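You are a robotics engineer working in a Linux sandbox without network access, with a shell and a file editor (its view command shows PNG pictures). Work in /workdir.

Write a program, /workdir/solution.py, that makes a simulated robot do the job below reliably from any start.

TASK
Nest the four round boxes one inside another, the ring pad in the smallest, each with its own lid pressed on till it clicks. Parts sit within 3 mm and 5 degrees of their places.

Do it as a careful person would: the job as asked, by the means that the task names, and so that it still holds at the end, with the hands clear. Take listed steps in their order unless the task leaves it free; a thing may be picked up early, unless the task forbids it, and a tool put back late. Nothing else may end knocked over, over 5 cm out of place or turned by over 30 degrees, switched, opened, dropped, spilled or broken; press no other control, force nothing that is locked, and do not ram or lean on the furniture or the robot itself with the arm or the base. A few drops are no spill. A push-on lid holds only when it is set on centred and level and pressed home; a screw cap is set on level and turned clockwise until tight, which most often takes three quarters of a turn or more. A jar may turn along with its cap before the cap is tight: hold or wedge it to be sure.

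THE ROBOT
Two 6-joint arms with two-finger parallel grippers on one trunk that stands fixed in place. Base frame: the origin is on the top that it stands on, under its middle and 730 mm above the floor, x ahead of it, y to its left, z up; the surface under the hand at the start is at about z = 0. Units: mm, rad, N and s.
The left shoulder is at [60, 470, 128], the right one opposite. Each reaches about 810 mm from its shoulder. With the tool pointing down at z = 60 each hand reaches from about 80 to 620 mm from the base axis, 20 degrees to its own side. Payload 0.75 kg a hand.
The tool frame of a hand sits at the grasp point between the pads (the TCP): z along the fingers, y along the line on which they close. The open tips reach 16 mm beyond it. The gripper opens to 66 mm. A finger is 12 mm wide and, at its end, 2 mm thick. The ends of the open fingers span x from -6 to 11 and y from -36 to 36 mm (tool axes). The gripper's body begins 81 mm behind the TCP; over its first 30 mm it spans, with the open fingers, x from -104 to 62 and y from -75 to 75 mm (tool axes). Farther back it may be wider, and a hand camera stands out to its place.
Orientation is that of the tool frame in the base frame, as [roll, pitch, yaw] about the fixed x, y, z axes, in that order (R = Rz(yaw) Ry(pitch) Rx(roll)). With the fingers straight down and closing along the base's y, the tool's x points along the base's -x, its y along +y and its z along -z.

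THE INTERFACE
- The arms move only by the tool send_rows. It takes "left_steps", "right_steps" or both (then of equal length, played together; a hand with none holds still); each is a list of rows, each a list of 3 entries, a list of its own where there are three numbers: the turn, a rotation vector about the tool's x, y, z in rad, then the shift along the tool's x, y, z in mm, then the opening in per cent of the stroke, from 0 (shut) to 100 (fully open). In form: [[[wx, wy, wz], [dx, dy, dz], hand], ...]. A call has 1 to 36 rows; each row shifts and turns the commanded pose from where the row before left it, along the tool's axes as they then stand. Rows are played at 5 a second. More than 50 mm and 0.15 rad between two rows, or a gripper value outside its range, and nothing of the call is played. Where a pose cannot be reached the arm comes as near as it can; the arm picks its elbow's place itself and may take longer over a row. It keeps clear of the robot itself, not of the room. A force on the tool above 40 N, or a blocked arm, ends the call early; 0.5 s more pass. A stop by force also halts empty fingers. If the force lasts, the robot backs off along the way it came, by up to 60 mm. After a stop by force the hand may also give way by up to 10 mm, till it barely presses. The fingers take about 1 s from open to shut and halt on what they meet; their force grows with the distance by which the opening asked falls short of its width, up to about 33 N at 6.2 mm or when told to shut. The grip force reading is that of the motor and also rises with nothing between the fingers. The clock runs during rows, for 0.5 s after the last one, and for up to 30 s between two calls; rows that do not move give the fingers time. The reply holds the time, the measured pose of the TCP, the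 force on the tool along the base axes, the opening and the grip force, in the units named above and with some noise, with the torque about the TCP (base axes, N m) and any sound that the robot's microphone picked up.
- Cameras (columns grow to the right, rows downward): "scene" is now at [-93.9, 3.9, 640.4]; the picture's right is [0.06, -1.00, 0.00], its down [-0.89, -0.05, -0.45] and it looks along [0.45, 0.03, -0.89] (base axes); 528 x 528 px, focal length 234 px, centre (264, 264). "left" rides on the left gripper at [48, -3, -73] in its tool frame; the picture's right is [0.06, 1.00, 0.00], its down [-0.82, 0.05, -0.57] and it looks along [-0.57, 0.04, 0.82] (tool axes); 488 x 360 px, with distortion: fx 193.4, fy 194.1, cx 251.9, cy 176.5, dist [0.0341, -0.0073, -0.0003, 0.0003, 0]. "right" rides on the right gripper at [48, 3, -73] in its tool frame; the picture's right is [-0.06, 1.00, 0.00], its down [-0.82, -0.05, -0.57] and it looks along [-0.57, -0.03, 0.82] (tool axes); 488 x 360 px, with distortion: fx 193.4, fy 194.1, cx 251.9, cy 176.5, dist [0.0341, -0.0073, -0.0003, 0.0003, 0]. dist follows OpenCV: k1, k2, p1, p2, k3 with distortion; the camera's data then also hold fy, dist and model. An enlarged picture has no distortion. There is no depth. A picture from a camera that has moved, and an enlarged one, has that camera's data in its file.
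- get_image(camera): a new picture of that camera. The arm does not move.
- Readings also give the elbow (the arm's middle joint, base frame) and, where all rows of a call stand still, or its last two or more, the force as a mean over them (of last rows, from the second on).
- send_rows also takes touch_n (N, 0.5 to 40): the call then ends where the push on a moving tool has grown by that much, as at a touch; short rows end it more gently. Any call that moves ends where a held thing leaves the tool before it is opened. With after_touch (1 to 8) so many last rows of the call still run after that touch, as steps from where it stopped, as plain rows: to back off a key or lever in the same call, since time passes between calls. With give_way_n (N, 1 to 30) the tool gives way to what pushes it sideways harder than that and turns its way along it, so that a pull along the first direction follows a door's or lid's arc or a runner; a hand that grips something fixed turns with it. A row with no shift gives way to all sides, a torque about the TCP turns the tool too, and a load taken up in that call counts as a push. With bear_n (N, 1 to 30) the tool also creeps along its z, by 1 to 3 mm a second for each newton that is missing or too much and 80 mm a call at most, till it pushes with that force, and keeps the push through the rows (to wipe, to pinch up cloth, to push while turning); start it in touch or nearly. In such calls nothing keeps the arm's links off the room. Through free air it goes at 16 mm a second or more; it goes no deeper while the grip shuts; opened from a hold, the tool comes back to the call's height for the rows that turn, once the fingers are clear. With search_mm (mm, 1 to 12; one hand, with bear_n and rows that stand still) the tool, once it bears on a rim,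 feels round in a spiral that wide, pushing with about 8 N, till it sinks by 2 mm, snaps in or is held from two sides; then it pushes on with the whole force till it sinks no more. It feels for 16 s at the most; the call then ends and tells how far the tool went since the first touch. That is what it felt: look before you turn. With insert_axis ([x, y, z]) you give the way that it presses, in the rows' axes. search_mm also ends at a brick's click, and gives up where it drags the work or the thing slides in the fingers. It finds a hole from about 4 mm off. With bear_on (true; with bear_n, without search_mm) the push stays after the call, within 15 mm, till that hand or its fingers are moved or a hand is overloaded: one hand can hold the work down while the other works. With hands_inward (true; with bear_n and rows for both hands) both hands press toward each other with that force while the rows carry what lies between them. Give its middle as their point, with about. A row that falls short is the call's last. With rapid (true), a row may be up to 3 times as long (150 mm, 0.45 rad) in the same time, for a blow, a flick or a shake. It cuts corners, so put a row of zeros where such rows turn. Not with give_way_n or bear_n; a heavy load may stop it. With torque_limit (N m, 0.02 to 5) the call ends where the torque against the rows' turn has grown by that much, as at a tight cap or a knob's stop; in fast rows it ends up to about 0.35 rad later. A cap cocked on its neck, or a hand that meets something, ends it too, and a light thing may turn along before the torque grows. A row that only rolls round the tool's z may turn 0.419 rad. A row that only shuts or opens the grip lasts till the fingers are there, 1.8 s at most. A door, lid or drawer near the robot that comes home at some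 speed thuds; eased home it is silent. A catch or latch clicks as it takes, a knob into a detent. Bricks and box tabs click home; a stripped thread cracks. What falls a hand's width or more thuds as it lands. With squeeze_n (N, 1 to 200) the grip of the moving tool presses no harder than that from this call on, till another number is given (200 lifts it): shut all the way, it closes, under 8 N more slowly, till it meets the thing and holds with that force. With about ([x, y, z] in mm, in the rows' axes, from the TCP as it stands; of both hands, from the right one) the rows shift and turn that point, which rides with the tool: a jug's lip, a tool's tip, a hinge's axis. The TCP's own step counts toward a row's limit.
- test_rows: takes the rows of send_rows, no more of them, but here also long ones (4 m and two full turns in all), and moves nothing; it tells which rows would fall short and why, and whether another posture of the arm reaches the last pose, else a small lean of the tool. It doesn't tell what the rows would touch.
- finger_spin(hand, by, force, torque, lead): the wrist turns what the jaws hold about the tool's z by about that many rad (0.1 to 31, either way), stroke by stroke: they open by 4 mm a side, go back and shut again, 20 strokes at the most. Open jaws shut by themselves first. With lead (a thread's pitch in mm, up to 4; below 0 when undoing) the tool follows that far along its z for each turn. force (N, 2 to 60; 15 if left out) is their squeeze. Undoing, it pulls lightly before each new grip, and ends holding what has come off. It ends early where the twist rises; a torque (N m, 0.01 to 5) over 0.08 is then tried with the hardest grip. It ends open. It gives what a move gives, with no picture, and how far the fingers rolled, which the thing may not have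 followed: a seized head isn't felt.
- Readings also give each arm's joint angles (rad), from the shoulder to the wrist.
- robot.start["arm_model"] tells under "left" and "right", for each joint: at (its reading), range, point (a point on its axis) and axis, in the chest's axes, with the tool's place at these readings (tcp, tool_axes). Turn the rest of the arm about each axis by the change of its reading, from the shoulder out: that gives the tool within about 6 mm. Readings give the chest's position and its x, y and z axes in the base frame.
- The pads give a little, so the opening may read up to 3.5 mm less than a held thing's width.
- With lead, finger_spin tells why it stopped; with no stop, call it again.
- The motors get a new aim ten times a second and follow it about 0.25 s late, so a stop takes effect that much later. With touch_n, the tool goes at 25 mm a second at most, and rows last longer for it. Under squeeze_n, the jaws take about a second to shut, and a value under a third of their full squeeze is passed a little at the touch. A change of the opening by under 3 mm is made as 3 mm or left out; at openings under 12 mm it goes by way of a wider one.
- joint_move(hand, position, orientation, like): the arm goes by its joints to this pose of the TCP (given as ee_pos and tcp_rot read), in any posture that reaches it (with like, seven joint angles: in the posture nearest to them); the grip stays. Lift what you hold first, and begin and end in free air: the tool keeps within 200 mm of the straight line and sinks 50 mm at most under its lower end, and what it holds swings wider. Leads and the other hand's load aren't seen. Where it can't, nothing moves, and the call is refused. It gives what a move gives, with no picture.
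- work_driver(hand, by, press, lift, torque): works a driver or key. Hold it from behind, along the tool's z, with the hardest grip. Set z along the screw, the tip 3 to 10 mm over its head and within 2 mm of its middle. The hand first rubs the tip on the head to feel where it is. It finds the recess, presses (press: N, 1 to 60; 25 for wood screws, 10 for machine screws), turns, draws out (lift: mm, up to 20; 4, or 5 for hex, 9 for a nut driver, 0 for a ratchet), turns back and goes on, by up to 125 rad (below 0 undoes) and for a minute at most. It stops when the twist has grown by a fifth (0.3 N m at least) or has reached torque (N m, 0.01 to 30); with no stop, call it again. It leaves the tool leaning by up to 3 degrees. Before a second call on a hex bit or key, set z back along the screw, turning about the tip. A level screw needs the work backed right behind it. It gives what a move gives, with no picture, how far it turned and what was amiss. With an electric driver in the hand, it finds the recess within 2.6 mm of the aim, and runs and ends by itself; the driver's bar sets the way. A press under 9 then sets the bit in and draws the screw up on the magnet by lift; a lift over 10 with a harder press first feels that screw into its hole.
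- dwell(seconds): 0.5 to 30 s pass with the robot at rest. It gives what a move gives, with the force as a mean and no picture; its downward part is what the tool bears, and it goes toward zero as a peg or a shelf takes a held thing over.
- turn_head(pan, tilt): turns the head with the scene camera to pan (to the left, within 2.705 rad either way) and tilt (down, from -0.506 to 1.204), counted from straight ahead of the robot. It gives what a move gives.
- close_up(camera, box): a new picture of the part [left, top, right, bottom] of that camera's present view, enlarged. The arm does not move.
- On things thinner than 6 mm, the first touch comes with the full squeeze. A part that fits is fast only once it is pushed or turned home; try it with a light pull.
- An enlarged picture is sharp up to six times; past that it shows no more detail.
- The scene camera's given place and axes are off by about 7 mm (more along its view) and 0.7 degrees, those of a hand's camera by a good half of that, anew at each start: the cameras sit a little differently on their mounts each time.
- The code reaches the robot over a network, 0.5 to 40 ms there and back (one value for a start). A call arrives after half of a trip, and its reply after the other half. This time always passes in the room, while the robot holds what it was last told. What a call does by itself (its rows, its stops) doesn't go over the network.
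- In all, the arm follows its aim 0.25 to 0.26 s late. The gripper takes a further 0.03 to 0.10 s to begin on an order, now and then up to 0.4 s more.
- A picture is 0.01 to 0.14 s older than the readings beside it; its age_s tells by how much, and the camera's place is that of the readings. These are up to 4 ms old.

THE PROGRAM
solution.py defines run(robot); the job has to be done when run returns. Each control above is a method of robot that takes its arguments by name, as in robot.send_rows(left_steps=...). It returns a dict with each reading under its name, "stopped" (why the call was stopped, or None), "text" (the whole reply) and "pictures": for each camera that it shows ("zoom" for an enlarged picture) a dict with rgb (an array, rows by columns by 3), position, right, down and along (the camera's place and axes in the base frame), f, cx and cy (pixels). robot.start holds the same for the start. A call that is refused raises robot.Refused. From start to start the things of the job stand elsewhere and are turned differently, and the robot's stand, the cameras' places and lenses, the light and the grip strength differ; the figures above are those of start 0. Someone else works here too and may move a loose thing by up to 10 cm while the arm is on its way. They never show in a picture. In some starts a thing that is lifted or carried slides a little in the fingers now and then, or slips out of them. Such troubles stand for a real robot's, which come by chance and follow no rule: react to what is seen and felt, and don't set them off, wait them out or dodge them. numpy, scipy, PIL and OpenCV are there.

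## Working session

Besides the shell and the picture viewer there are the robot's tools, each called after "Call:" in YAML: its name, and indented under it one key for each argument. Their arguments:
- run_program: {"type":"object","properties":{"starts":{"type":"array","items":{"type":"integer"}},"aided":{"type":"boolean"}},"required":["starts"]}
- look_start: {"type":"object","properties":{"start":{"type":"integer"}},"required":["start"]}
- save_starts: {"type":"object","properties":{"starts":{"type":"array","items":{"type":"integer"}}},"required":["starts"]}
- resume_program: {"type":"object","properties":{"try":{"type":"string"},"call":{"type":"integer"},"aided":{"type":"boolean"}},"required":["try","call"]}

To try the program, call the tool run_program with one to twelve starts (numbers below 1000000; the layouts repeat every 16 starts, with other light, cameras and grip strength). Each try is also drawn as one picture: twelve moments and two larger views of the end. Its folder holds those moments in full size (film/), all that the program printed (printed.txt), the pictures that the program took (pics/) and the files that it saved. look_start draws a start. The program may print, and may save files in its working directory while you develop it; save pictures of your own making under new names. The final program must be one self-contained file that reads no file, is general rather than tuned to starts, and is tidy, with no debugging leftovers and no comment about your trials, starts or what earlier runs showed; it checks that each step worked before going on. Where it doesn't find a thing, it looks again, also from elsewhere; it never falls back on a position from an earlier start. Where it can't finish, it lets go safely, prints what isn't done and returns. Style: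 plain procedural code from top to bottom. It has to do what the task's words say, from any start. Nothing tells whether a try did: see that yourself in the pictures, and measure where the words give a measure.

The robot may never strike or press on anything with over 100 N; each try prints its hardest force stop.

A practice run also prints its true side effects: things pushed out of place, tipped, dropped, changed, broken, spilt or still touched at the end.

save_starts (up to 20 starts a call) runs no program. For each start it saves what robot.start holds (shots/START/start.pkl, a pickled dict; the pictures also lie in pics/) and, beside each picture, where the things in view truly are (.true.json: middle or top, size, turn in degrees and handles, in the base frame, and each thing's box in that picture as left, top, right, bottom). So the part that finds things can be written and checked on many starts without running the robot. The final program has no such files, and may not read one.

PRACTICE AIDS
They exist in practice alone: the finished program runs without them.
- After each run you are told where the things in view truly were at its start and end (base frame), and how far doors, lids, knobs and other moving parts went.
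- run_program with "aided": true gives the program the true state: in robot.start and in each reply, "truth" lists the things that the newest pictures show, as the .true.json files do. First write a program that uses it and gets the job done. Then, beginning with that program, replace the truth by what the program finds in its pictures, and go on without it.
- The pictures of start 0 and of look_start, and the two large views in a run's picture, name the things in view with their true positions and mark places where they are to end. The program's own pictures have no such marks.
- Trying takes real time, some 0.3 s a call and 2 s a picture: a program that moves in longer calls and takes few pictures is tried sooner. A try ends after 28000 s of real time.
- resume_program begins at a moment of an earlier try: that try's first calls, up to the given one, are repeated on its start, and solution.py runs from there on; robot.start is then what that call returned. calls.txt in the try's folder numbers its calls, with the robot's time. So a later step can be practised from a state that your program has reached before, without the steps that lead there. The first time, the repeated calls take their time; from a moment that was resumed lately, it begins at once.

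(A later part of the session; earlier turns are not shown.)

```bash
cd /workdir; cat src/p1.py
```

```text
"""Nest four round boxes, the ring pad in the smallest, and press each lid on till it clicks.

One Kalman filter holds the poses of all parts, the pose of the scene camera and the errors of both arms.
Every picture updates it by the outlines of the parts. Lengths are in mm, angles in rad.
"""
from types import SimpleNamespace as Record

import cv2
import numpy as np
from scipy.linalg import block_diag
from scipy.spatial.transform import Rotation

UP = np.array([0.0, 0.0, 1.0])
RING = np.array([(np.cos(angle), np.sin(angle), 0) for angle in np.arange(12) * np.pi / 6])

# The things on the table.
BOARD = 9.0  # height of the board's top
BOARD_SIZE = np.array([320, 660])
WOOD = np.array([1.0, 0.85, 0.6])  # the board's colour
FLOOR = 3.0  # thickness of a box's floor and of a lid's top
KNOB_R, KNOB_H = 8.0, 14.0
SMALL = 26.0  # a part under this radius fits between the fingers
# Radius at the foot, radius at the top, inner radius, height.
SHAPES = {
    'teal box': (76.0, 75.75, 73.3, 95.35), 'pink box': (58.05, 57.75, 55.0, 72.3),
    'yellow box': (40.0, 39.6, 36.95, 49.2), 'purple box': (21.9, 21.7, 18.95, 25.75),
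    'teal lid': (79.25, 79.35, 0, 22.25), 'pink lid': (61.15, 61.35, 0, 20.15),
    'yellow lid': (43.2, 43.45, 0, 17.0), 'purple lid': (24.95, 25.05, 0, 13.7),
    'grey pad': (17.65, 17.4, 0, 18.8)}
# Middle and spread of the hue in degrees, and the saturations between which the colour fades in.
COLOURS = {'teal': (183, 35, 0.15, 0.40), 'pink': (-10, 28, 0.12, 0.25), 'yellow': (43, 30, 0.35, 0.55),
           'purple': (-78, 50, 0.08, 0.24), 'wood': (38, 18, 0.15, 0.22)}

# The robot.
POST_R = 32.0  # radius of the post that carries the head
JOINTS = [0, 1, 3, 4, 5, 6]  # the six of the seven angles that move
TIP = np.array([2.5, 0.0, 16.0])  # the point between the fingertips, from the TCP
WRIST = 216.0  # from that point back to the wrist
REACH = 575.0  # the farthest that the wrist is taken from the shoulder
STROKE = 66.0
FINGER = np.array([1.04, 1.0, 0.88])  # the fingers' colour
LEANS = np.radians([0, 5, -5, 10, -10, 15, -15, 20, 25, 30, 35])
SHY = 9.0  # room for a finger between two boxes is made by setting the inner one this far off the middle
# Doubt about an arm: joint zeros, sag, base shift and turn, tool shift and turn, and what holds only nearby.
ARM_DOUBT = np.repeat([0.035, 0.015, 7.0, 0.01, 1.0, 0.008, 0.25, 0.001], [6, 4, 3, 3, 3, 3, 3, 3])


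# ---------------------------------------------------------------- geometry

def turn(vector):
    return cv2.Rodrigues(np.array(vector, float))[0]


def turn_vector(matrix):
    return Rotation.from_matrix(matrix).as_rotvec()


def length(v):
    return np.linalg.norm(v, axis=-1)


def unit(v):
    return v / np.maximum(length(v), 1e-12)[..., None]


def level(v):
    return v * [1, 1, 0]


def angle_between(a, b):
    return np.arctan2(length(np.cross(a, b)), a @ b)


def turn_onto(a, b):
    return turn(unit(np.cross(a, b)) * angle_between(a, b))


def cross_matrix(v):
    return np.array([[0, -v[2], v[1]], [v[2], 0, -v[0]], [-v[1], v[0], 0]])


def nearest_rotation(columns):
    u, _, vt = np.linalg.svd(np.array(columns, float).T)
    return u @ vt


def ramp(x, low, high):
    return np.clip((x - low) / (high - low), 0, 1)


def aim(bearing, lean=0.0):
    """Tool axes with the fingers pointing down and leaning towards the bearing."""
    return turn(bearing * UP) @ turn([0, -lean, 0]) @ np.diag([-1.0, 1.0, -1.0])


def twist_at(p, axes):
    """Turns shifts along the axes and turns about them at p into a motion about the origin."""
    twist = np.zeros((6, 6))
    twist[:3, :3] = twist[3:, 3:] = axes
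    twist[:3, 3:] = cross_matrix(p) @ axes
    return twist


def finger_points(gap, side, taper=0.37, last=84):
    """Edges of a finger, from the point midway between the tips, in tool axes."""
    back = np.arange(0, last + 1, 7.0)
    inner = [np.c_[x * np.minimum(5 + 0.37 * back, 29), side * (gap / 2 + 0.1 * back), -back] for x in (-1, 1)]
    outer = [np.c_[x * np.minimum(5 + taper * back, 29), side * (gap / 2 + np.minimum(1 + 0.42 * back, 26)), -back]
             for x in (-1, 1)]
    return np.vstack(inner + outer)


def body_points():
    """The gripper's rail, camera and camera mount, from the point midway between the tips."""
    rail = [(x, y, z) for x in (-33, 0, 33) for y in np.linspace(-75, 75, 7) for z in (-84, -120)]
    cameras = [(x, y, z) for x, low in ((60, -86), (-70, -95), (-106, -95)) for y in (-24, 0, 24) for z in (low, -150)]
    return np.array(rail + cameras, float)


# ---------------------------------------------------------------- the arms' model

def read_pose(hand, q):
    """The TCP, the tool's axes, and the joints' axes and places, as the motors tell them."""
    R, shift, axes, points = np.eye(3), np.zeros(3), [], []
    for axis, point, angle in zip(hand.axes, hand.points, q - hand.at):
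        axes.append(R @ axis)
        points.append(R @ point + shift)
        step = turn(axis * angle)
        shift = R @ (point - step @ point) + shift
        R = R @ step
    return R @ hand.tcp + shift, R @ hand.tool, np.array(axes), np.array(points)


def weight_levers(hand, q):
    p, _, axes, points = read_pose(hand, q)
    return np.cross(axes[1:5], np.array([points[4], points[4], p, p]) - points[1:5])[:, 2] / 400


def true_pose(hand, q):
    """Like read_pose, but for the point between the fingertips and with the arm's errors as far as known."""
    e = hand.errors
    p, R, axes, points = read_pose(hand, q + e[:6] + np.r_[0, e[6:10] * weight_levers(hand, q), 0])
    base = turn(e[13:16])
    shift = hand.shoulder - base @ hand.shoulder + e[10:13]
    return (base @ (p + R @ (TIP + e[16:19])) + shift + e[22:25], turn(e[25:28]) @ base @ R @ turn(e[19:22]),
            axes @ base.T, points @ base.T + shift)


def jacobian(p, axes, points):
    return np.vstack([np.cross(axes, p - points).T, axes.T])


def solve(pose_of, hand, p, R, q):
    """Joint angles near q that give this pose."""
    for _ in range(40):
        p_now, R_now, axes, points = pose_of(hand, q)
        step = np.linalg.solve(jacobian(p_now, axes, points), np.r_[p - p_now, turn_vector(R @ R_now.T)])
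        q = q + step / max(1, np.abs(step).max() / 0.3)
        q[2] = max(q[2], 0.06)
        if np.abs(step).max() < 2e-5:
            break
    return q


# ---------------------------------------------------------------- the filter

def new_slot(world, doubt):
    start = len(world.state)
    world.state = np.r_[world.state, np.zeros(len(doubt))]
    world.cov = block_diag(world.cov, np.diag(np.square(doubt)))
    return slice(start, len(world.state))


def refresh(world):
    """Work out every pose from the filter's state, and how it changes with the state."""
    for hand in world.hands:
        hand.errors = world.state[hand.slot]
        hand.p, hand.R, axes, hand.joints = true_pose(hand, hand.q)
        joints = jacobian(np.zeros(3), axes, hand.joints)
        hand.twist = np.zeros((6, len(world.state)))
        hand.twist[:, hand.slot] = np.hstack([joints, joints[:, 1:5] * weight_levers(hand, hand.q),
                                              twist_at(hand.shoulder, np.eye(3)), twist_at(hand.p, hand.R),
                                              twist_at(hand.p, np.eye(3))])
        hand.eye.p, hand.eye.R = hand.p + hand.R @ hand.mount.p, hand.R @ hand.mount.R
        hand.eye.twist = hand.twist
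    for thing in [world.eye, *world.parts.values()]:
        state, holder = world.state[thing.slot], thing.holder
        thing.p, thing.R = state[:3].copy(), turn(state[3:]) @ thing.base
        thing.twist = np.zeros((6, len(world.state)))
        if holder is not None:
            thing.p, thing.R = holder.p + holder.R @ thing.p, holder.R @ thing.R
            thing.twist += holder.twist
        thing.twist[:, thing.slot] = twist_at(thing.p, np.eye(3) if holder is None else holder.R)


def loosen(world, thing, doubt):
    """Forget how well the thing's pose was known."""
    world.cov[thing.slot, :] = world.cov[:, thing.slot] = 0
    world.cov[thing.slot, thing.slot] = np.diag(np.square(doubt))


def put(world, thing, p, R, doubt, holder=None):
    """Give a thing a new pose, from now on at rest or fixed to the holder."""
    if holder is not None:
        p, R = holder.R.T @ (p - holder.p), holder.R.T @ R
    thing.holder, thing.base = holder, R
    world.state[thing.slot] = np.r_[p, 0, 0, 0]
    loosen(world, thing, doubt)
    refresh(world)


def pin(world, thing, entry, value, doubt):
    """Tell the filter one entry of a thing's pose."""
    i = thing.slot.start + entry
    gain = world.cov[:, i] / (world.cov[i, i] + doubt ** 2)
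    world.state = world.state + gain * (value - world.state[i])
    world.cov = world.cov - np.outer(gain, world.cov[i])
    refresh(world)


def known_parts(world):
    return [part for part in world.parts.values() if part.known]


def names(parts):
    return [part.name for part in parts]


def floor_of(box):
    return box.p + FLOOR * UP


def rim_of(box):
    return box.p + box.h * UP


def tilt_of(part):
    return angle_between(part.R[:, 2], UP)


def apart(a, b):
    return length(level(a - b))


def is_inside(part, box):
    return part.r < box.inner and apart(part.p, box.p) < box.inner - part.r + 4 and part.holder is None


def container_of(world, part):
    boxes = [box for box in known_parts(world) if is_inside(part, box)]
    return min(boxes, key=lambda box: box.r, default=None)


def with_contents(world, part):
    return [part] + [other for other in known_parts(world) if is_inside(other, part)]


def jostle(world, part, doubt):
    """Allow for a part having slid, with all that stands in it."""
    for axis in (0, 1):
        rows = [other.slot.start + axis for other in with_contents(world, part)]
        world.cov[np.ix_(rows, rows)] += doubt ** 2


def overhang(world, p):
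    """How far a place lies beyond the board's nearest edge, and which way that edge faces."""
    off = (p - world.board)[:2]
    beyond = np.abs(off) - BOARD_SIZE / 2
    return beyond.max(), np.eye(3)[beyond.argmax()] * np.sign(off[beyond.argmax()])


def stands_flat(world, part):
    """Tell whether the part stands level on the board, beside it or in a box, and if so let the filter know."""
    box = container_of(world, part)
    ground = BOARD if overhang(world, part.p)[0] < part.r / 2 else 0.0
    height = part.under + (ground if box is None else floor_of(box)[2])
    if part.holder is None and abs(part.p[2] - height) > 0.5: trace('   dz', part.name, part.p[2] - height, tilt_of(part))
    # Of a box within another, little but the rim shows, and that tells tilt and height less well.
    leeway = 2 if box is not None and part.kind == 'box' else 1
    if part.holder or max(tilt_of(part) / min(0.07, 2.5 / part.r), abs(part.p[2] - height) / 2.8) > leeway:
        return False
    for entry, value, doubt in zip((2, 3, 4), (height, *turn_vector(part.base.T)), (0.1, 0.001, 0.001)):
        pin(world, part, entry, value, doubt)
    return True


# ---------------------------------------------------------------- pictures

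def given_eye(picture):
    return Record(p=np.array(picture['position'], float),
                  R=nearest_rotation([picture['right'], picture['down'], picture['along']]))


def hue_and_saturation(rgb):
    a = rgb[..., 0] - (rgb[..., 1] + rgb[..., 2]) / 2
    b = (rgb[..., 1] - rgb[..., 2]) * 0.866
    return np.degrees(np.arctan2(b, a)), np.hypot(a, b) / (rgb.max(-1) + 12)


def likeness(rgb, colour):
    hue, saturation = hue_and_saturation(rgb)
    if colour == 'grey':
        warm = np.maximum(ramp(np.abs(hue - 40), 85, 45), ramp(saturation, 0.12, 0.07))
        return ramp(saturation, 0.28, 0.21) * warm * ramp(rgb.max(-1), 45, 70)
    middle, spread, low, high = COLOURS[colour]
    off = np.abs((hue - middle + 180) % 360 - 180)
    return ramp(off, 1.3 * spread, 0.6 * spread) * ramp(saturation, low, high)


def new_view(picture, eye, gain=1.0):
    dist = picture.get('dist')
    return Record(eye=eye, rgb=cv2.GaussianBlur(picture['rgb'].astype(np.float32), (0, 0), 0.6) * gain,
                  f=np.array([picture['f'], picture.get('fy', picture['f'])]),
                  centre=np.array([picture['cx'], picture['cy']]) - 0.5,
                  dist=np.zeros(5) if dist is None else np.array(dist))


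def project(view, points):
    local = (points - view.eye.p) @ view.eye.R
    xy = local[..., :2] / np.maximum(local[..., 2:], 1.0)
    k1, k2, p1, p2, _ = view.dist
    x, y = xy[..., 0], xy[..., 1]
    rr = np.minimum(x * x + y * y, 3.5)
    radial = 1 + k1 * rr + k2 * rr * rr
    bent = np.stack([x * radial + 2 * p1 * x * y + p2 * (rr + 2 * x * x),
                     y * radial + p1 * (rr + 2 * y * y) + 2 * p2 * x * y], -1)
    return bent * view.f + view.centre


def sample(image, pixels):
    pixels = pixels.astype(np.float32)
    return cv2.remap(image, pixels[..., 0], pixels[..., 1], cv2.INTER_LINEAR, borderMode=cv2.BORDER_REPLICATE)


def board_balance(picture):
    """Gains that give the board its usual colour: it has the commonest tint that wood takes in warm or cold light."""
    view = new_view(picture, given_eye(picture))
    pixels = project(view, np.mgrid[150:430:6.0, -300:300:6.0, BOARD:BOARD + 1].reshape(3, -1).T)
    pixels = pixels[np.all((pixels > 0) & (pixels < view.rgb.shape[1::-1]), axis=1)]
    rgb = sample(cv2.GaussianBlur(view.rgb, (0, 0), 1), pixels[None])[0] + 1
    tints = np.log(rgb / WOOD / (rgb[:, 1:2] / WOOD[1]))[rgb[:, 1] > 0.5 * np.percentile(rgb[:, 1], 80)]
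    alike = length(tints[::8, None] - tints) < 0.1
    votes = alike.sum(1) * ramp(np.abs(tints[::8] @ [0.55, 0, 0.83]), 0.4, 0.1)
    gain = np.exp(-np.median(tints[alike[votes.argmax()]], axis=0))
    return (gain / gain.mean()).astype(np.float32)


def finger_balance(rgb):
    """Gains that give the fingers in the lower corners their usual colour. Dark things exaggerate a colour cast."""
    gain = (FINGER / np.median([rgb[-90:, :50] + 0.1, rgb[-90:, -50:] + 0.1], axis=(0, 1, 2))) ** 0.72
    return (gain / gain.mean()).astype(np.float32)


def fill_hull(mask, pixels):
    corners = cv2.convexHull(np.round(pixels.clip(-5000, 5000) * 16).astype(np.int32))
    cv2.fillConvexPoly(mask, corners, 255, cv2.LINE_AA, 4)


def robot_mask(world, view):
    """Where the robot itself, or the picture's border, hides the scene."""
    mask = np.zeros(view.rgb.shape[:2], np.uint8)
    cube = np.array([(x, y, z) for x in (-1, 1) for y in (-1, 1) for z in (-1, 1)])
    for hand in world.hands:
        own = view.eye is hand.eye
        solids = [finger_points(hand.gap, side, 0.2, 70 if own else 84) @ hand.R.T + hand.p for side in (-1, 1)]
        if not own:
            wrist, elbow = hand.joints[4], hand.joints[2]
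            solids += [body_points() @ hand.R.T + hand.p, np.vstack([wrist + 25 * cube, elbow + 25 * cube]),
                       np.vstack([wrist + 30 * cube, hand.p - 130 * hand.R[:, 2] + 30 * cube])]
        for points in solids:
< truncated lines 371-457 >
...nts)
    keep = sample(view.hidden, pixels[None])[0] < 0.1
    for other in others:
        if keep.any():
            keep &= ~hidden_by(other, view.eye, points, other is part)
    if not keep.any():
        return None
    points, along, inward, sort, pixels = points[keep], along[keep], inward[keep], sort[keep], pixels[keep]
    tangent = unit(project(view, points + 0.1 * along) - pixels)
    normal = tangent[:, ::-1] * [1, -1]
    normal *= -np.sign(np.sum(normal * (project(view, points + 0.1 * inward) - pixels), 1))[:, None]
    slope = np.stack([np.sum(normal * (project(view, points + 0.1 * e) - pixels), 1) for e in np.eye(3)], 1) / 0.1
    trim = round(max(3.5, 2.5 + 1.2 * scale) * 2)
    steps = np.arange(-2 * reach - 8, 2 * reach + trim + 2) / 2
    line = pixels[:, None] + steps[:, None] * normal[:, None]
    strips = [sample(view.rgb, line + k * tangent[:, None]) for k in (-1.5, 0, 1.5)]
    profile = sum(strips) / 3
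    like = likeness(profile, part.colour)
    change = np.pad(length(profile[:, 2:] - profile[:, :-2]) / (profile[:, 1:-1].mean(2) + 30), ((0, 0), (1, 1)))
    inside = np.max([np.roll(like, k, 1) for k in (2, 3, 5)], axis=0)
    outside = np.minimum(np.roll(like, -3, 1), np.roll(like, -5, 1))
    if part.kind == 'pad':
        brightness = profile.mean(2) + 1
        outside *= ramp(np.roll(brightness, -4, 1) / np.roll(brightness, 4, 1), 0.5, 0.75)
    shaded = np.maximum(like, ramp(profile.max(2), 50, 30))
    both_sides = np.minimum(np.roll(like, 6, 1), np.roll(shaded, -trim, 1))
    drop = np.where(sort[:, None] == 'trim', both_sides, inside - outside)
    strength = cv2.blur(change, (3, 1)) * (sample(view.hidden, line) < 0.5)
    best = (drop.clip(0) * strength * (np.abs(steps) <= reach) / (1 + (steps / reach) ** 2)).argmax(1)
    rows = np.arange(len(best))
    # The two edges of a rim that looks thin blur into one, so its middle is measured.
    width = (part.top - part.inner) * np.abs(np.sum(slope * inward, 1))
    thin = (sort == 'rim') & (width < 3.6)
    span = np.arange(-10, 5)
    window = rows[:, None], (best[:, None] + span).clip(0, len(steps) - 1)
    counts = span >= -4 - 2 * np.where(thin, width, 0)[:, None]
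    weight = counts * change[window] ** np.where(thin, 1, 2)[:, None]
    offset = np.sum(weight * steps[window[1]], 1) / (weight.sum(1) + 1e-9) + thin * width / 2
    across = length(strips[0] - strips[2]) / 3 / (profile.mean(2) + 30)
    good = (drop[rows, best] > 0.35) & (strength[rows, best] > 0.03)
    good &= np.sum(counts * across[window], 1) < 0.55 * np.sum(counts * change[window], 1)
    faint = thin | (like[:, np.abs(steps) <= 3].min(1) > 0.5) & (part.kind != 'pad')
    motion = np.hstack([slope, np.cross(points, slope)])[good] @ (part.twist - view.eye.twist)
    return Record(part=part, expected=np.sum(good | ~faint), motion=motion, offset=offset[good],
                  reach=np.full(good.sum(), reach), tolerance=max(1.0, 0.35 * scale),
                  view=view, pixels=pixels[good], normal=normal[good],  # trace(
                  noise=np.hypot(1.0 + thin[good], 0.7 * length(slope[good])))


def fit(world, views, parts, reaches):
    """Update the filter till the parts' outlines meet the edges. Notes for each part how many of them do."""
    prior, stiffness = world.state.copy(), np.linalg.inv(world.cov)
    for reach in reaches:
        found = [find_edges(view, part, known_parts(world), reach) for view in views for part in parts]
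        found = [edges for edges in found if edges is not None]
        motion = np.vstack([np.zeros((0, len(prior)))] + [edges.motion for edges in found])
        offset, noise, widest = [np.concatenate([[]] + [getattr(edges, key) for edges in found])
                                 for key in ('offset', 'noise', 'reach')]
        step = np.zeros(len(prior))
        for share in np.geomspace(1, 0.15, 6):
            scale = np.maximum(share * widest, 0.5 * noise)
            weight = 1 / (noise * (1 + ((offset - motion @ step) / scale) ** 2)) ** 2
            information = motion.T @ (motion * weight[:, None]) + stiffness
            step = np.linalg.solve(information, motion.T @ (weight * offset) - stiffness @ (world.state - prior))
        world.state = world.state + step
        refresh(world)
    cov = np.linalg.inv(information)
    world.cov = (cov + cov.T) / 2
    for part in parts:
        own = [edges for edges in found if edges.part is part]
        part.expected = sum(edges.expected for edges in own)
        part.met = sum(np.sum(np.abs(edges.offset - edges.motion @ step) < edges.tolerance) for edges in own)
    trace_fit(world, views, parts, found, step)


# ---------------------------------------------------------------- finding things

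def find_board(views):
    """The middle of the board: the place within reach where its outline holds wood and best parts it from the rest."""
    grid = np.mgrid[0:660:2.0, -500:500:2.0, BOARD:BOARD + 1][..., 0].transpose(1, 2, 0)
    wood = np.max([sample(likeness(view.rgb, 'wood') * (1 - view.hidden), project(view, grid)) for view in views], 0)
    less, even, more = [cv2.boxFilter(wood, -1, (BOARD_SIZE[::-1] // 2 + band).tolist(), normalize=False,
                                      borderType=cv2.BORDER_CONSTANT) for band in (-12, 0, 12)]
    return grid.reshape(-1, 3)[((2.1 * even - less - more) * (length(grid) < 450)).argmax()]


def template(part, towards):
    """For feet seen from these directions: points that have the part's colour, and points that have not."""
    def ring(radius, height, half_angle, count, side=1):
        angle = np.linspace(-half_angle, half_angle, count)
        return np.c_[side * radius * np.cos(angle), radius * np.sin(angle), np.full(count, height)]
    plain = [ring(part.r + 5, 0, 1.3, 8), ring(part.r + 5, part.h, 1.3, 8, -1)]
    if part.kind == 'box':
        coloured = [ring(part.r, share * part.h, 1.2, 7) for share in (0.2, 0.5, 0.8)]
        coloured.append(ring(part.r - 1.5, part.h, 1.4, 5, -1))
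        plain += [ring(0.7 * part.r, part.h, 2.8, 9), ring(0.3 * part.r, part.h, 2.4, 4)]
    else:
        coloured = [ring(0.85 * part.r, part.h, 2.9, 14), ring(0.55 * part.r, part.h, 2.0, 6),
                    ring(part.r, part.h / 2, 1.2, 5)]
    axes = np.stack([towards, np.cross(UP, towards), UP + 0 * towards], 1)
    return np.vstack(coloured) @ axes, np.vstack(plain) @ axes


def colour_layers(world, view, part):
    """For each pixel: how much it looks like the part, and how much it tells. What others cover tells nothing."""
    like, clear = likeness(view.rgb, part.colour), 1 - view.hidden
    for other in known_parts(world):
        if other is not part and np.all((around(other, 1) - view.eye.p) @ view.eye.R[:, 2] > 10):
            covered = np.zeros(like.shape, np.uint8)
            fill_hull(covered, project(view, around(other, 1)))
            told_apart = other.colour != part.colour and part.kind != 'pad'
            clear = np.minimum(clear, np.where(covered > 0, like * told_apart, 1))
    return np.dstack([like * clear, clear]).astype(np.float32)


def rate_places(view, layers, part, feet):
    """How much the view looks as if the part stood at each of these places, where they are near enough to tell."""
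    patches = cv2.dilate((layers[..., 0] > 0.5).astype(np.uint8), np.ones((25, 25)))
    pixels = project(view, feet + part.h / 2 * UP)
    near = (sample(patches, pixels[:, None])[:, 0] > 0) | (part.kind == 'box')
    rating = np.zeros(len(feet))
    if near.any():
        for points, sign in zip(template(part, unit(level(view.eye.p - feet[near]))), (1, -1)):
            seen = sample(layers, project(view, feet[near, None] + points))
            rating[near] += sign * seen[..., 0].sum(1) / (seen[..., 1].sum(1) + 2)
    if part.kind == 'box':
        # A box that leans towards the camera shows nothing but its rim.
        for left, top, width, height, _ in cv2.connectedComponentsWithStats(patches)[2][1:]:
            off = length(pixels - [left + width / 2, top + height / 2])
            if min(width, height) > 45 and off.min() < 10:
                rating[off.argmin()] = max(rating[off.argmin()], 0.55)
    return rating * (part.r * view.f[0] > 8 * length(feet - view.eye.p))


def candidates(world, views, part):
    """The likeliest places of a part: on the table, or in a box that has room for it."""
    feet = np.mgrid[40:660:5.0, -520:520:5.0, BOARD:BOARD + 1].reshape(3, -1).T
    others = [other for other in known_parts(world) if other is not part]
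    for other in others:
        inside = apart(feet, other.p) < other.inner - part.r
        feet[inside, 2] = floor_of(other)[2]
        feet = feet[inside | (apart(feet, other.p) > other.r + part.r - 12)]
    for stand, radius in [(0 * UP, POST_R + 20)] + [(hand.shoulder, 80) for hand in world.hands]:
        feet = feet[apart(feet, stand) > radius + part.r]
    rating = np.max([rate_places(view, colour_layers(world, view, part), part, feet) for view in views], axis=0)
    for place in part.not_at:
        rating[apart(feet, place) < 0.6 * part.r] *= 0.6
    places = []
    while len(places) < 6 and rating.max() > 0.2:
        places.append(feet[rating.argmax()])
        trace('    cand', part.name, places[-1], rating.max())
        rating[apart(feet, places[-1]) < 0.6 * part.r] = 0
    return places + [floor_of(box) for box in others if part.kind != 'pad' and box.inner > part.r
                     and not any(is_inside(other, box) for other in others)]


def is_seen(part):
    return part.met >= max(25, 0.45 * part.expected)


def is_missed(part):
    return part.expected >= 40 and part.met < 0.35 * part.expected


def new_way(foot, tilt, doubt, favour=1.0, height_doubt=2.5, overhangs=(-np.inf, np.inf), reach=20):
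    """A guess at how a part rests, with the doubt about its tilt and the least and most overhang that suits it."""
    return Record(foot=foot, R=turn(tilt), doubt=[40, 40, height_doubt, doubt, doubt, 0.001], favour=favour,
                  overhangs=overhangs, reaches=[mm for mm in (20, 15, 10, 7, 4, 2, 1, 0) if mm <= reach])


def ways_to_rest(world, part, place):
    """How a part may rest near a place: level, askew, leaning over the board's edge, or beside the board."""
    in_box = place[2] > BOARD
    borne = (-np.inf, np.inf if in_box else 0)
    # A narrow reach can miss the right edges, and a wide one can lock on to the wrong ones.
    ways = [new_way(place, 0 * UP, 0.004, 1.1, height_doubt=0.4, overhangs=borne, reach=reach) for reach in (7, 20)]
    ways.append(new_way(place, 0 * UP, 0.12, 0.6 if in_box else 0.85, overhangs=borne))
    beyond, outwards = overhang(world, place)
    if not in_box and beyond > -15:
        tilt = 0.8 * BOARD / part.r * np.cross(UP, outwards)
        ways += [new_way(place - 0.2 * BOARD * UP, tilt, 0.06, 1.05, overhangs=(0, part.r)),
                 new_way(level(place), 0 * UP, 0.004, 1.1, overhangs=(part.r, np.inf))]
    return ways


def ways_to_land(views, lid):
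    """How a fallen lid may lie: at any tilt, with its top where all the views show its colour."""
    spots = level(lid.p) + np.mgrid[-150:151:8.0, -150:151:8.0, 16:140:8.0].reshape(3, -1).T
    share = np.min([sample(likeness(view.rgb, lid.colour), project(view, spots[:, None] + 0.55 * lid.r * RING)).mean(1)
                    for view in views], axis=0)
    if share.max() < 0.55:
        return []
    top = spots[share >= 0.9 * share.max()].mean(0)
    trace('    cand fallen', lid.name, top, share.max(), np.sum(share >= 0.9 * share.max()))
    return [new_way(top - (lid.h + lid.under) * turn(tilt)[:, 2], tilt, 0.3, height_doubt=20)
            for tilt in (0 * UP, *(0.45 * RING[::2]), *(0.9 * RING))]


def search(world, views, part, guesses):
    """Find a part anew, and tell whether that worked. Each guess is a list of ways, the likeliest guess first."""
    saved, best = (world.state.copy(), world.cov.copy(), part.holder, part.base, part.known), None
    for ways in guesses:
        for way in ways:
            world.state, world.cov, part.known = saved[0].copy(), saved[1].copy(), True
            put(world, part, way.foot + part.under * way.R[:, 2], way.R, way.doubt)
            fit(world, views, [part], way.reaches)
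            beyond, (least, most) = overhang(world, part.p)[0], way.overhangs
            score = way.favour * part.met * (1 - 0.3 * ramp(max(least - beyond, beyond - most), 2, 8))
            trace('    way', part.name, part.p, (part.R[:2, 2] * 1000).round(), '%d/%d' % (part.met, part.expected), 'beyond', beyond, 'score', score)
            if is_seen(part) and apart(part.p, way.foot) < part.r + 20 and (best is None or score > best[0]):
                best = score, part.met, part.expected, world.state, world.cov, part.base
        if best is not None and best[1] > 0.7 * best[2] > 30:
            break
    if best is None:
        world.state, world.cov, part.holder, part.base, part.known = saved
    else:
        _, part.met, part.expected, world.state, world.cov, part.base = best
    refresh(world)
    return best is not None


def observe(world, views, reach=4):
    """Update everything from the views. Gives the parts that are not where they were thought to be."""
    reaches = [*np.geomspace(reach, 0.8, int(reach ** 0.5) + 2), 0]
    parts = known_parts(world)
    for part in parts:
        world.cov[part.slot, part.slot] += np.diag(np.square([0.05] * 3 + [0.0005] * 3))
    state, cov = world.state.copy(), world.cov.copy()
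    fit(world, views, parts, reaches)
    missed = [part for part in parts if is_missed(part)]
    if missed:
        world.state, world.cov = state, cov
        refresh(world)
        fit(world, views, [part for part in parts if part.name not in names(missed)], reaches)
    for part in filter(is_seen, parts):
        stands_flat(world, part)
    return missed


def forget(world, part):
    """Mark a part and what stands in it as to be found anew."""
    part.not_at = part.not_at[-1:] + [part.p]
    for other in with_contents(world, part):
        other.known = other.placed = False


def search_all(world, views):
    for part in world.parts.values():
        places = [] if part.known else candidates(world, views, part)
        if places and search(world, views, part, [ways_to_rest(world, part, place) for place in places]):
            stands_flat(world, part)
            world.board = find_board(world.views)


def survey(world):
    """Check the whole table with the scene camera, and search for what has moved or is not yet found."""
    world.views = [take(world, world.eye, np.array([(x, side * y, 0) for x in (80, 560) for y in (-15, 440)]))
                   for side in (1, -1)]
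    world.board = find_board(world.views)
    trace('   board', world.board)
    for part in observe(world, world.views):
        if part.holder is None and container_of(world, part) is None:
            trace('MISSED', part.name, part.met, part.expected)
            forget(world, part)
    search_all(world, world.views)
```

```bash
cd /workdir; sed -n 368,460p src/p1.py
```

```text
            solids += [body_points() @ hand.R.T + hand.p, np.vstack([wrist + 25 * cube, elbow + 25 * cube]),
                       np.vstack([wrist + 30 * cube, hand.p - 130 * hand.R[:, 2] + 30 * cube])]
        for points in solids:
            if own or np.all((points - view.eye.p) @ view.eye.R[:, 2] > 10):
                fill_hull(mask, project(view, points))
    mask[[0, -1]] = mask[:, [0, -1]] = 255
    return cv2.dilate(mask, np.ones((9, 9))).astype(np.float32) / 255


def take(world, eye, points=None):
    """A new view from this eye, enlarged to the part of it that shows the points."""
    whole = new_view(world.robot.start['pictures'][eye.name], eye)
    size = np.array(whole.rgb.shape[1::-1])
    share = 1.0
    if points is not None:
        pixels = project(whole, points).clip(0, size)
        share = max(np.max((np.ptp(pixels, axis=0) + 6) / size), 1 / 6 if eye is world.eye else 0.4)
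    if share > 0.7:
        picture = world.robot.get_image(camera=eye.name)['pictures'][eye.name]
    else:
        corner = np.clip((pixels.min(0) + pixels.max(0) - share * size) / 2, 0, (1 - share) * size)
        box = np.r_[corner, corner + share * size].round().astype(int).tolist()
        picture = world.robot.close_up(camera=eye.name, box=box)['pictures']['zoom']
    view = new_view(picture, eye, world.gains[eye.name])
    view.hidden = robot_mask(world, view)
    return view


def around(part, margin):
    """Points that enclose a part."""
    ring = RING * (part.r + margin)
    return np.vstack([ring - margin / 2 * UP, ring + (part.h + margin / 2) * UP]) @ part.R.T + part.p


# ---------------------------------------------------------------- outlines

def outline(part, eye, count=120):
    """Visible edge points, their directions, steps towards the coloured side, and the sort of each edge."""
    axis = part.R[:, 2]
    angle = np.linspace(0, 2 * np.pi, count, endpoint=False)
    out = np.outer(np.cos(angle), part.R[:, 0]) + np.outer(np.sin(angle), part.R[:, 1])
    along = np.cross(axis, out)
    facing = np.sum(out * unit(eye.p - part.p - part.r * out), axis=1)
    top = part.p + part.h * axis
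    back, front = facing < -0.02, facing > 0.05
    pieces = [(top + part.top * out[back], along[back], -out[back], 'rim' if part.inner else 'plain')]
    if not part.under:
        pieces.append((part.p + part.r * out[front], along[front], axis + 0 * out[front], 'plain'))
    if part.kind == 'box':
        pieces += [(top + part.inner * out[half], along[half], out[half], sort)
                   for half, sort in ((~front, 'rim'), (front, 'plain'))]
    if part.kind == 'lid':
        pieces.append((top + part.top * out[front], along[front], -out[front], 'trim'))
    sight = eye.p - part.p
    sight = sight - axis * (sight @ axis)
    if length(sight) > 1.2 * part.r:
        heights = np.linspace(0.1, 0.9, max(3, int(part.h / part.r * count / 9)))[:, None] * part.h
        cos = part.r / length(sight)
        for side in (-1, 1):
            normal = cos * unit(sight) + side * np.sqrt(1 - cos * cos) * np.cross(axis, unit(sight))
            flank = part.p + part.r * normal + heights * axis
            pieces.append((flank, axis + 0 * flank, 0 * flank - normal, 'plain'))
    sort = np.concatenate([np.full(len(piece[0]), piece[3]) for piece in pieces])
    return [np.concatenate([piece[i] for piece in pieces]) for i in range(3)] + [sort]


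def hidden_by(part, eye, points, knob_only=False, margin=1.0):
    """Which points lie behind the part, as seen from the eye."""
    start = (points - part.p) @ part.R
    step = (eye.p - part.p) @ part.R - start
    solids = [] if knob_only else [(part.r + margin, -part.under, part.h + margin)]
    if part.kind == 'lid':
        solids.append((KNOB_R + margin, part.h, part.h + KNOB_H + margin))
    hidden = np.zeros(len(points), bool)
    climb = np.where(np.abs(step[:, 2]) < 1e-6, 1e-6, step[:, 2])
    for radius, low, high in solids:
        t0, t1 = np.sort(np.clip([(low - start[:, 2]) / climb, (high - start[:, 2]) / climb], 0, 1), axis=0)
        nearest = np.clip(-np.sum(start[:, :2] * step[:, :2], 1) / (length(step[:, :2]) ** 2 + 1e-9), t0, t1)
        least, first, last = [length(start[:, :2] + t[:, None] * step[:, :2]) for t in (nearest, t0, t1)]
        hit = (t1 > t0) & (least < radius)
        hidden |= hit & (np.maximum(first, last) > part.inner - margin) if part.kind == 'box' else hit
    return hidden


def find_edges(view, part, others, reach):
    """Look for the part's edges within reach (mm) of where they should be."""
    scale = view.f[0] / max((part.p + part.h * part.R[:, 2] - view.eye.p) @ view.eye.R[:, 2], 60)
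    reach = round(float(np.clip(reach * scale, 2, 40)))
    points, along, inward, sort = outline(part, view.eye)
    pixels = project(view, points)
    keep = sample(view.hidden, pixels[None])[0] < 0.1
    for other in others:
        if keep.any():
```

```bash
cd /workdir; cat src/p3.py
```

```text
# ---------------------------------------------------------------- looking at the work

def look(world, hand, parts, reach=4, scene=False):
    """Measure these parts with a hand's camera, and perhaps the scene camera too. Gives those that are missed."""
    for part in parts:
        jostle(world, part, 0.3)
    points = np.vstack([around(part, reach + 4) for part in parts])
    views = [take(world, eye, points) for eye in [hand.eye] + [world.eye] * scene]
    missed = names(observe(world, views, reach))
    for part in parts:  # trace(
        trace('  ', part.name, '%d/%d' % (part.met, part.expected), part.p, 'axis', (part.R[:2, 2] * 1000).round(), *(['held', hand.R.T @ (part.p - hand.p), (hand.R.T @ part.R[:, 2] * 1000)[:2].round()] if part.holder else []))
    return [part for part in parts if part.name in missed]


def check_place(world, hand, part, reach, others=(), scene=False):
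    """Measure a part that must be in plain view."""
    look(world, hand, [part, *others], reach, scene)
    if not is_seen(part):
        forget(world, part)
        search_all(world, [take(world, hand.eye)])
        raise RuntimeError(f'the {part.name} is not where it should be')


def check_rest(world, hand, part):
    """See from close by how a part rests. From afar, a small one looks level even if it leans over an edge."""
    axis, ways = part.R[:, 2], ways_to_rest(world, part, level(part.p) + BOARD * UP)
    search(world, [take(world, hand.eye, around(part, 15))], part, [ways])
    if angle_between(axis, part.R[:, 2]) > 0.15:
        raise RuntimeError(f'the {part.name} does not lie as it seemed to')


def hold_doubt(hand, size):
    """How a load may shift and turn in the fingers."""
    loose = 1 if hand.grasp.side else 0.2
    return size * np.array([1, loose, 1, 0.03 * loose, 0.03, 0.03])


def check_load(world, hand, others=(), reach=4):
    """Measure how the load sits in the fingers, and the parts that it is going to."""
    for wide in (reach, 14):
        loosen(world, hand.load, hold_doubt(hand, wide / 4))
        missed = look(world, hand, [hand.load, *others], wide, True)
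        if hand.load.met > 0.55 * hand.load.expected:
            break
    if hand.gap < 0.4 * hand.grasp.width or missed:
        raise RuntimeError(f'the {(missed or [hand.load])[0].name} is not where it should be')


def find_arm(world, hand):
    """Learn the first of an arm's errors from two wide views of the parts."""
    teal, hand.opening = world.parts['teal box'], STROKE
    for far in (0, 1):
        p = level(hand.shoulder + (0.6 + 0.15 * far) * (teal.p - hand.shoulder)) + (190 - 30 * far) * UP
        reach_out(world, hand, p, aim(bearing_of(hand, p) + (0.5 - far) * 0.8, 0.1 + 0.1 * far))
        views, state, cov = [take(world, hand.eye)], world.state, world.cov
        for shift in ((0, 0), (18, 0), (-18, 0), (0, 18), (0, -18)):
            world.state, world.cov = state.copy(), cov.copy()
            world.state[hand.slot.start + 10:hand.slot.start + 12] += shift
            refresh(world)
            observe(world, views, 12 if far else 28)
            if sum(part.met for part in known_parts(world)) > 0.5 * sum(part.expected for part in known_parts(world)):
                break
        else:
            world.state, world.cov = state, cov
            refresh(world)
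            raise RuntimeError(f'the {hand.name} camera does not show the parts as the scene camera does')


def look_down(world, place):
    """The view of a place from above with the nearer hand's camera, in a list that is empty if it is out of reach."""
    hand = min(world.hands, key=lambda hand: apart(hand.shoulder, place))
    p = level(place) + 40 * unit(level(hand.shoulder - place)) + 180 * UP
    R = within_reach(hand, p, aim(bearing_of(hand, p), 0.15))
    if not (hand.ready and p[0] > 150 and 250 < stretch(hand, p, R) <= REACH):
        return []
    reach_out(world, hand, p, R)
    views = [take(world, hand.eye)]
    observe(world, views)
    return views


def confirm(world, part):
    """Forget a part that neither the scene camera nor a view from above shows where it is thought to be."""
    if part.known and not is_seen(part):
        look_down(world, part.p)
        if not is_seen(part):
            forget(world, part)


def look_for(world, part):
    """Search for a part from the scene camera's clear view, and then from above with the hands' cameras."""
    if part.known:
        return
    for hand in world.hands:
        park(world, hand)
    survey(world)
    for place in [part.p] + [np.array([x, y, 0]) for y in (0, 180, -180, 320, -320) for x in (220, 440)]:
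        views = [] if part.known else look_down(world, place)
        if views:
            search_all(world, views)
    if not part.known:
        part.not_at = []
        raise RuntimeError(f'the {part.name} is nowhere to be seen')


# ---------------------------------------------------------------- planning

def new_grasp(part, lean, side):
    """A lid is taken by its knob, a wide box by the wall on one side, and a small thing gently across its top."""
    if part.kind == 'lid':
        point, width, squeeze = [0, 0, part.h + 3 + 5 * np.sin(abs(lean))], 2 * KNOB_R, 200
    elif side:
        width, squeeze = part.top - part.inner, 200
        point = [0, side * (part.inner + width / 2), part.h - 11 - part.r / 9]
    else:
        point, width, squeeze = [0, 0, 0.63 * part.h], 2 * part.r, 7
    axes = aim(0, lean)
    return Record(lean=lean, side=side, foot=-(point @ axes), axis=UP @ axes, width=width, squeeze=squeeze,
                  opening=width + 15, release=width + 10)


def tool_pose(grasp, bearing, foot, axis=UP):
    """The hand's pose when the part that it holds has this foot and axis."""
    R = aim(bearing, grasp.lean)
    R = turn_onto(R @ grasp.axis, axis) @ R
    return foot - R @ grasp.foot, R


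def clearance(world, part, p, R, opening):
    """How far the hand stays from everything but this part."""
    points = np.vstack([finger_points(opening, -1, 0.25), finger_points(opening, 1, 0.25), body_points()]) @ R.T + p
    gaps = [length(level(points)) - POST_R, 3 * (points[:, 2] - BOARD)]
    for other in known_parts(world):
        if other.name != part.name:
            local = (points - other.p) @ other.R
            radius = length(local[:, :2])
            top = other.h + (KNOB_H if other.kind == 'lid' else 0)
            aside = other.inner - radius if apart(p, other.p) < other.inner else radius - other.r
            gaps.append(np.maximum(aside, local[:, 2] - top))
    return np.min(gaps)


def best_bearing(world, hand, part, grasp, foot, axis, height, opening, shy=0.0):
    """The cost of the best way to hold the part at this place and up to this height above, and its bearing."""
    natural, best = bearing_of(hand, foot), (np.inf, 0.0)
    for off in sorted(np.radians(np.arange(-90, 91, 15)), key=abs):
        cost = 0.5 * off ** 2
        if cost > best[0]:
            break
        p, R = tool_pose(grasp, natural + off, foot, axis)
        p = p + shy * unit(level(foot - p))
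        far = max(stretch(hand, p, R), stretch(hand, p + height * UP, R))
        if far < REACH and stretch(hand, p, R) > 200 and R[:, 2] @ unit(level(hand.shoulder - p)) < 0.4:
            room = clearance(world, part, p, R, opening)
            cost += 3 * ramp(room, 16, 0) ** 2 + 0.3 * ramp(far, 540, REACH)
            if room > 1.5 and cost < best[0]:
                best = cost, natural + off
    return best


def best_plan(world, part, foot, height=30, shy=0.0):
    """The best hand and grasp to take the part to this place. The cost is infinite if there is none."""
    sides = (-1, 1) if part.kind == 'box' and part.r > SMALL else (0,)
    choices = [(hand, new_grasp(part, lean, side)) for lean in LEANS for hand in world.hands for side in sides]
    best = Record(cost=np.inf)
    for hand, grasp in [(part.holder, part.holder.grasp)] if part.holder else choices:
        cost, taking = 8 * grasp.lean ** 2 + 0.15 * hand.parked, None
        if cost < best.cost and not part.holder:
            more, taking = best_bearing(world, hand, part, grasp, part.p, part.R[:, 2], 20, grasp.opening)
            cost += more
        if cost < best.cost:
            more, bearing = best_bearing(world, hand, part, grasp, foot, UP, height, grasp.release, shy)
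            if cost + more < best.cost:
                best = Record(cost=cost + more, hand=hand, grasp=grasp, taking=taking, bearing=bearing, foot=foot)
    return best


def free_spots(world, part):
    """Places where the part could stand, each with the share of bare board under it."""
    spots = np.mgrid[100:480:20.0, -340:341:20.0, BOARD:BOARD + 1].reshape(3, -1).T
    for other in known_parts(world):
        if other is not part:
            spots = spots[apart(spots, other.p) > other.r + part.r + 10]
    spots = spots[length(level(spots)) > POST_R + part.r + 30]
    rings = spots[:, None] + min(part.r, 30) * RING
    wood = [sample(likeness(view.rgb, 'wood').astype(np.float32) * (1 - view.hidden), project(view, rings))
            for view in world.views]
    return zip(spots + part.under * UP, np.max(wood, axis=0).mean(1))


def best_detour(world, part, *onward):
    """The best plan to stand the part on a free spot, from where it can be taken onward."""
    best = Record(cost=np.inf)
    for spot, wood in sorted(free_spots(world, part), key=lambda pair: apart(pair[0], part.p)):
        cost = 8 * (1 - wood) + apart(spot, part.p) / 200
        if cost < best.cost and onward:
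            cost += best_plan(world, Record(**{**vars(part), 'p': spot, 'R': np.eye(3), 'holder': None}), *onward).cost
        if cost < best.cost:
            plan = best_plan(world, part, spot)
            plan.cost += cost
            best = plan if plan.cost < best.cost else best
    if best.cost == np.inf:
        raise RuntimeError(f'no hand can take the {part.name} to its place')
    return best
```

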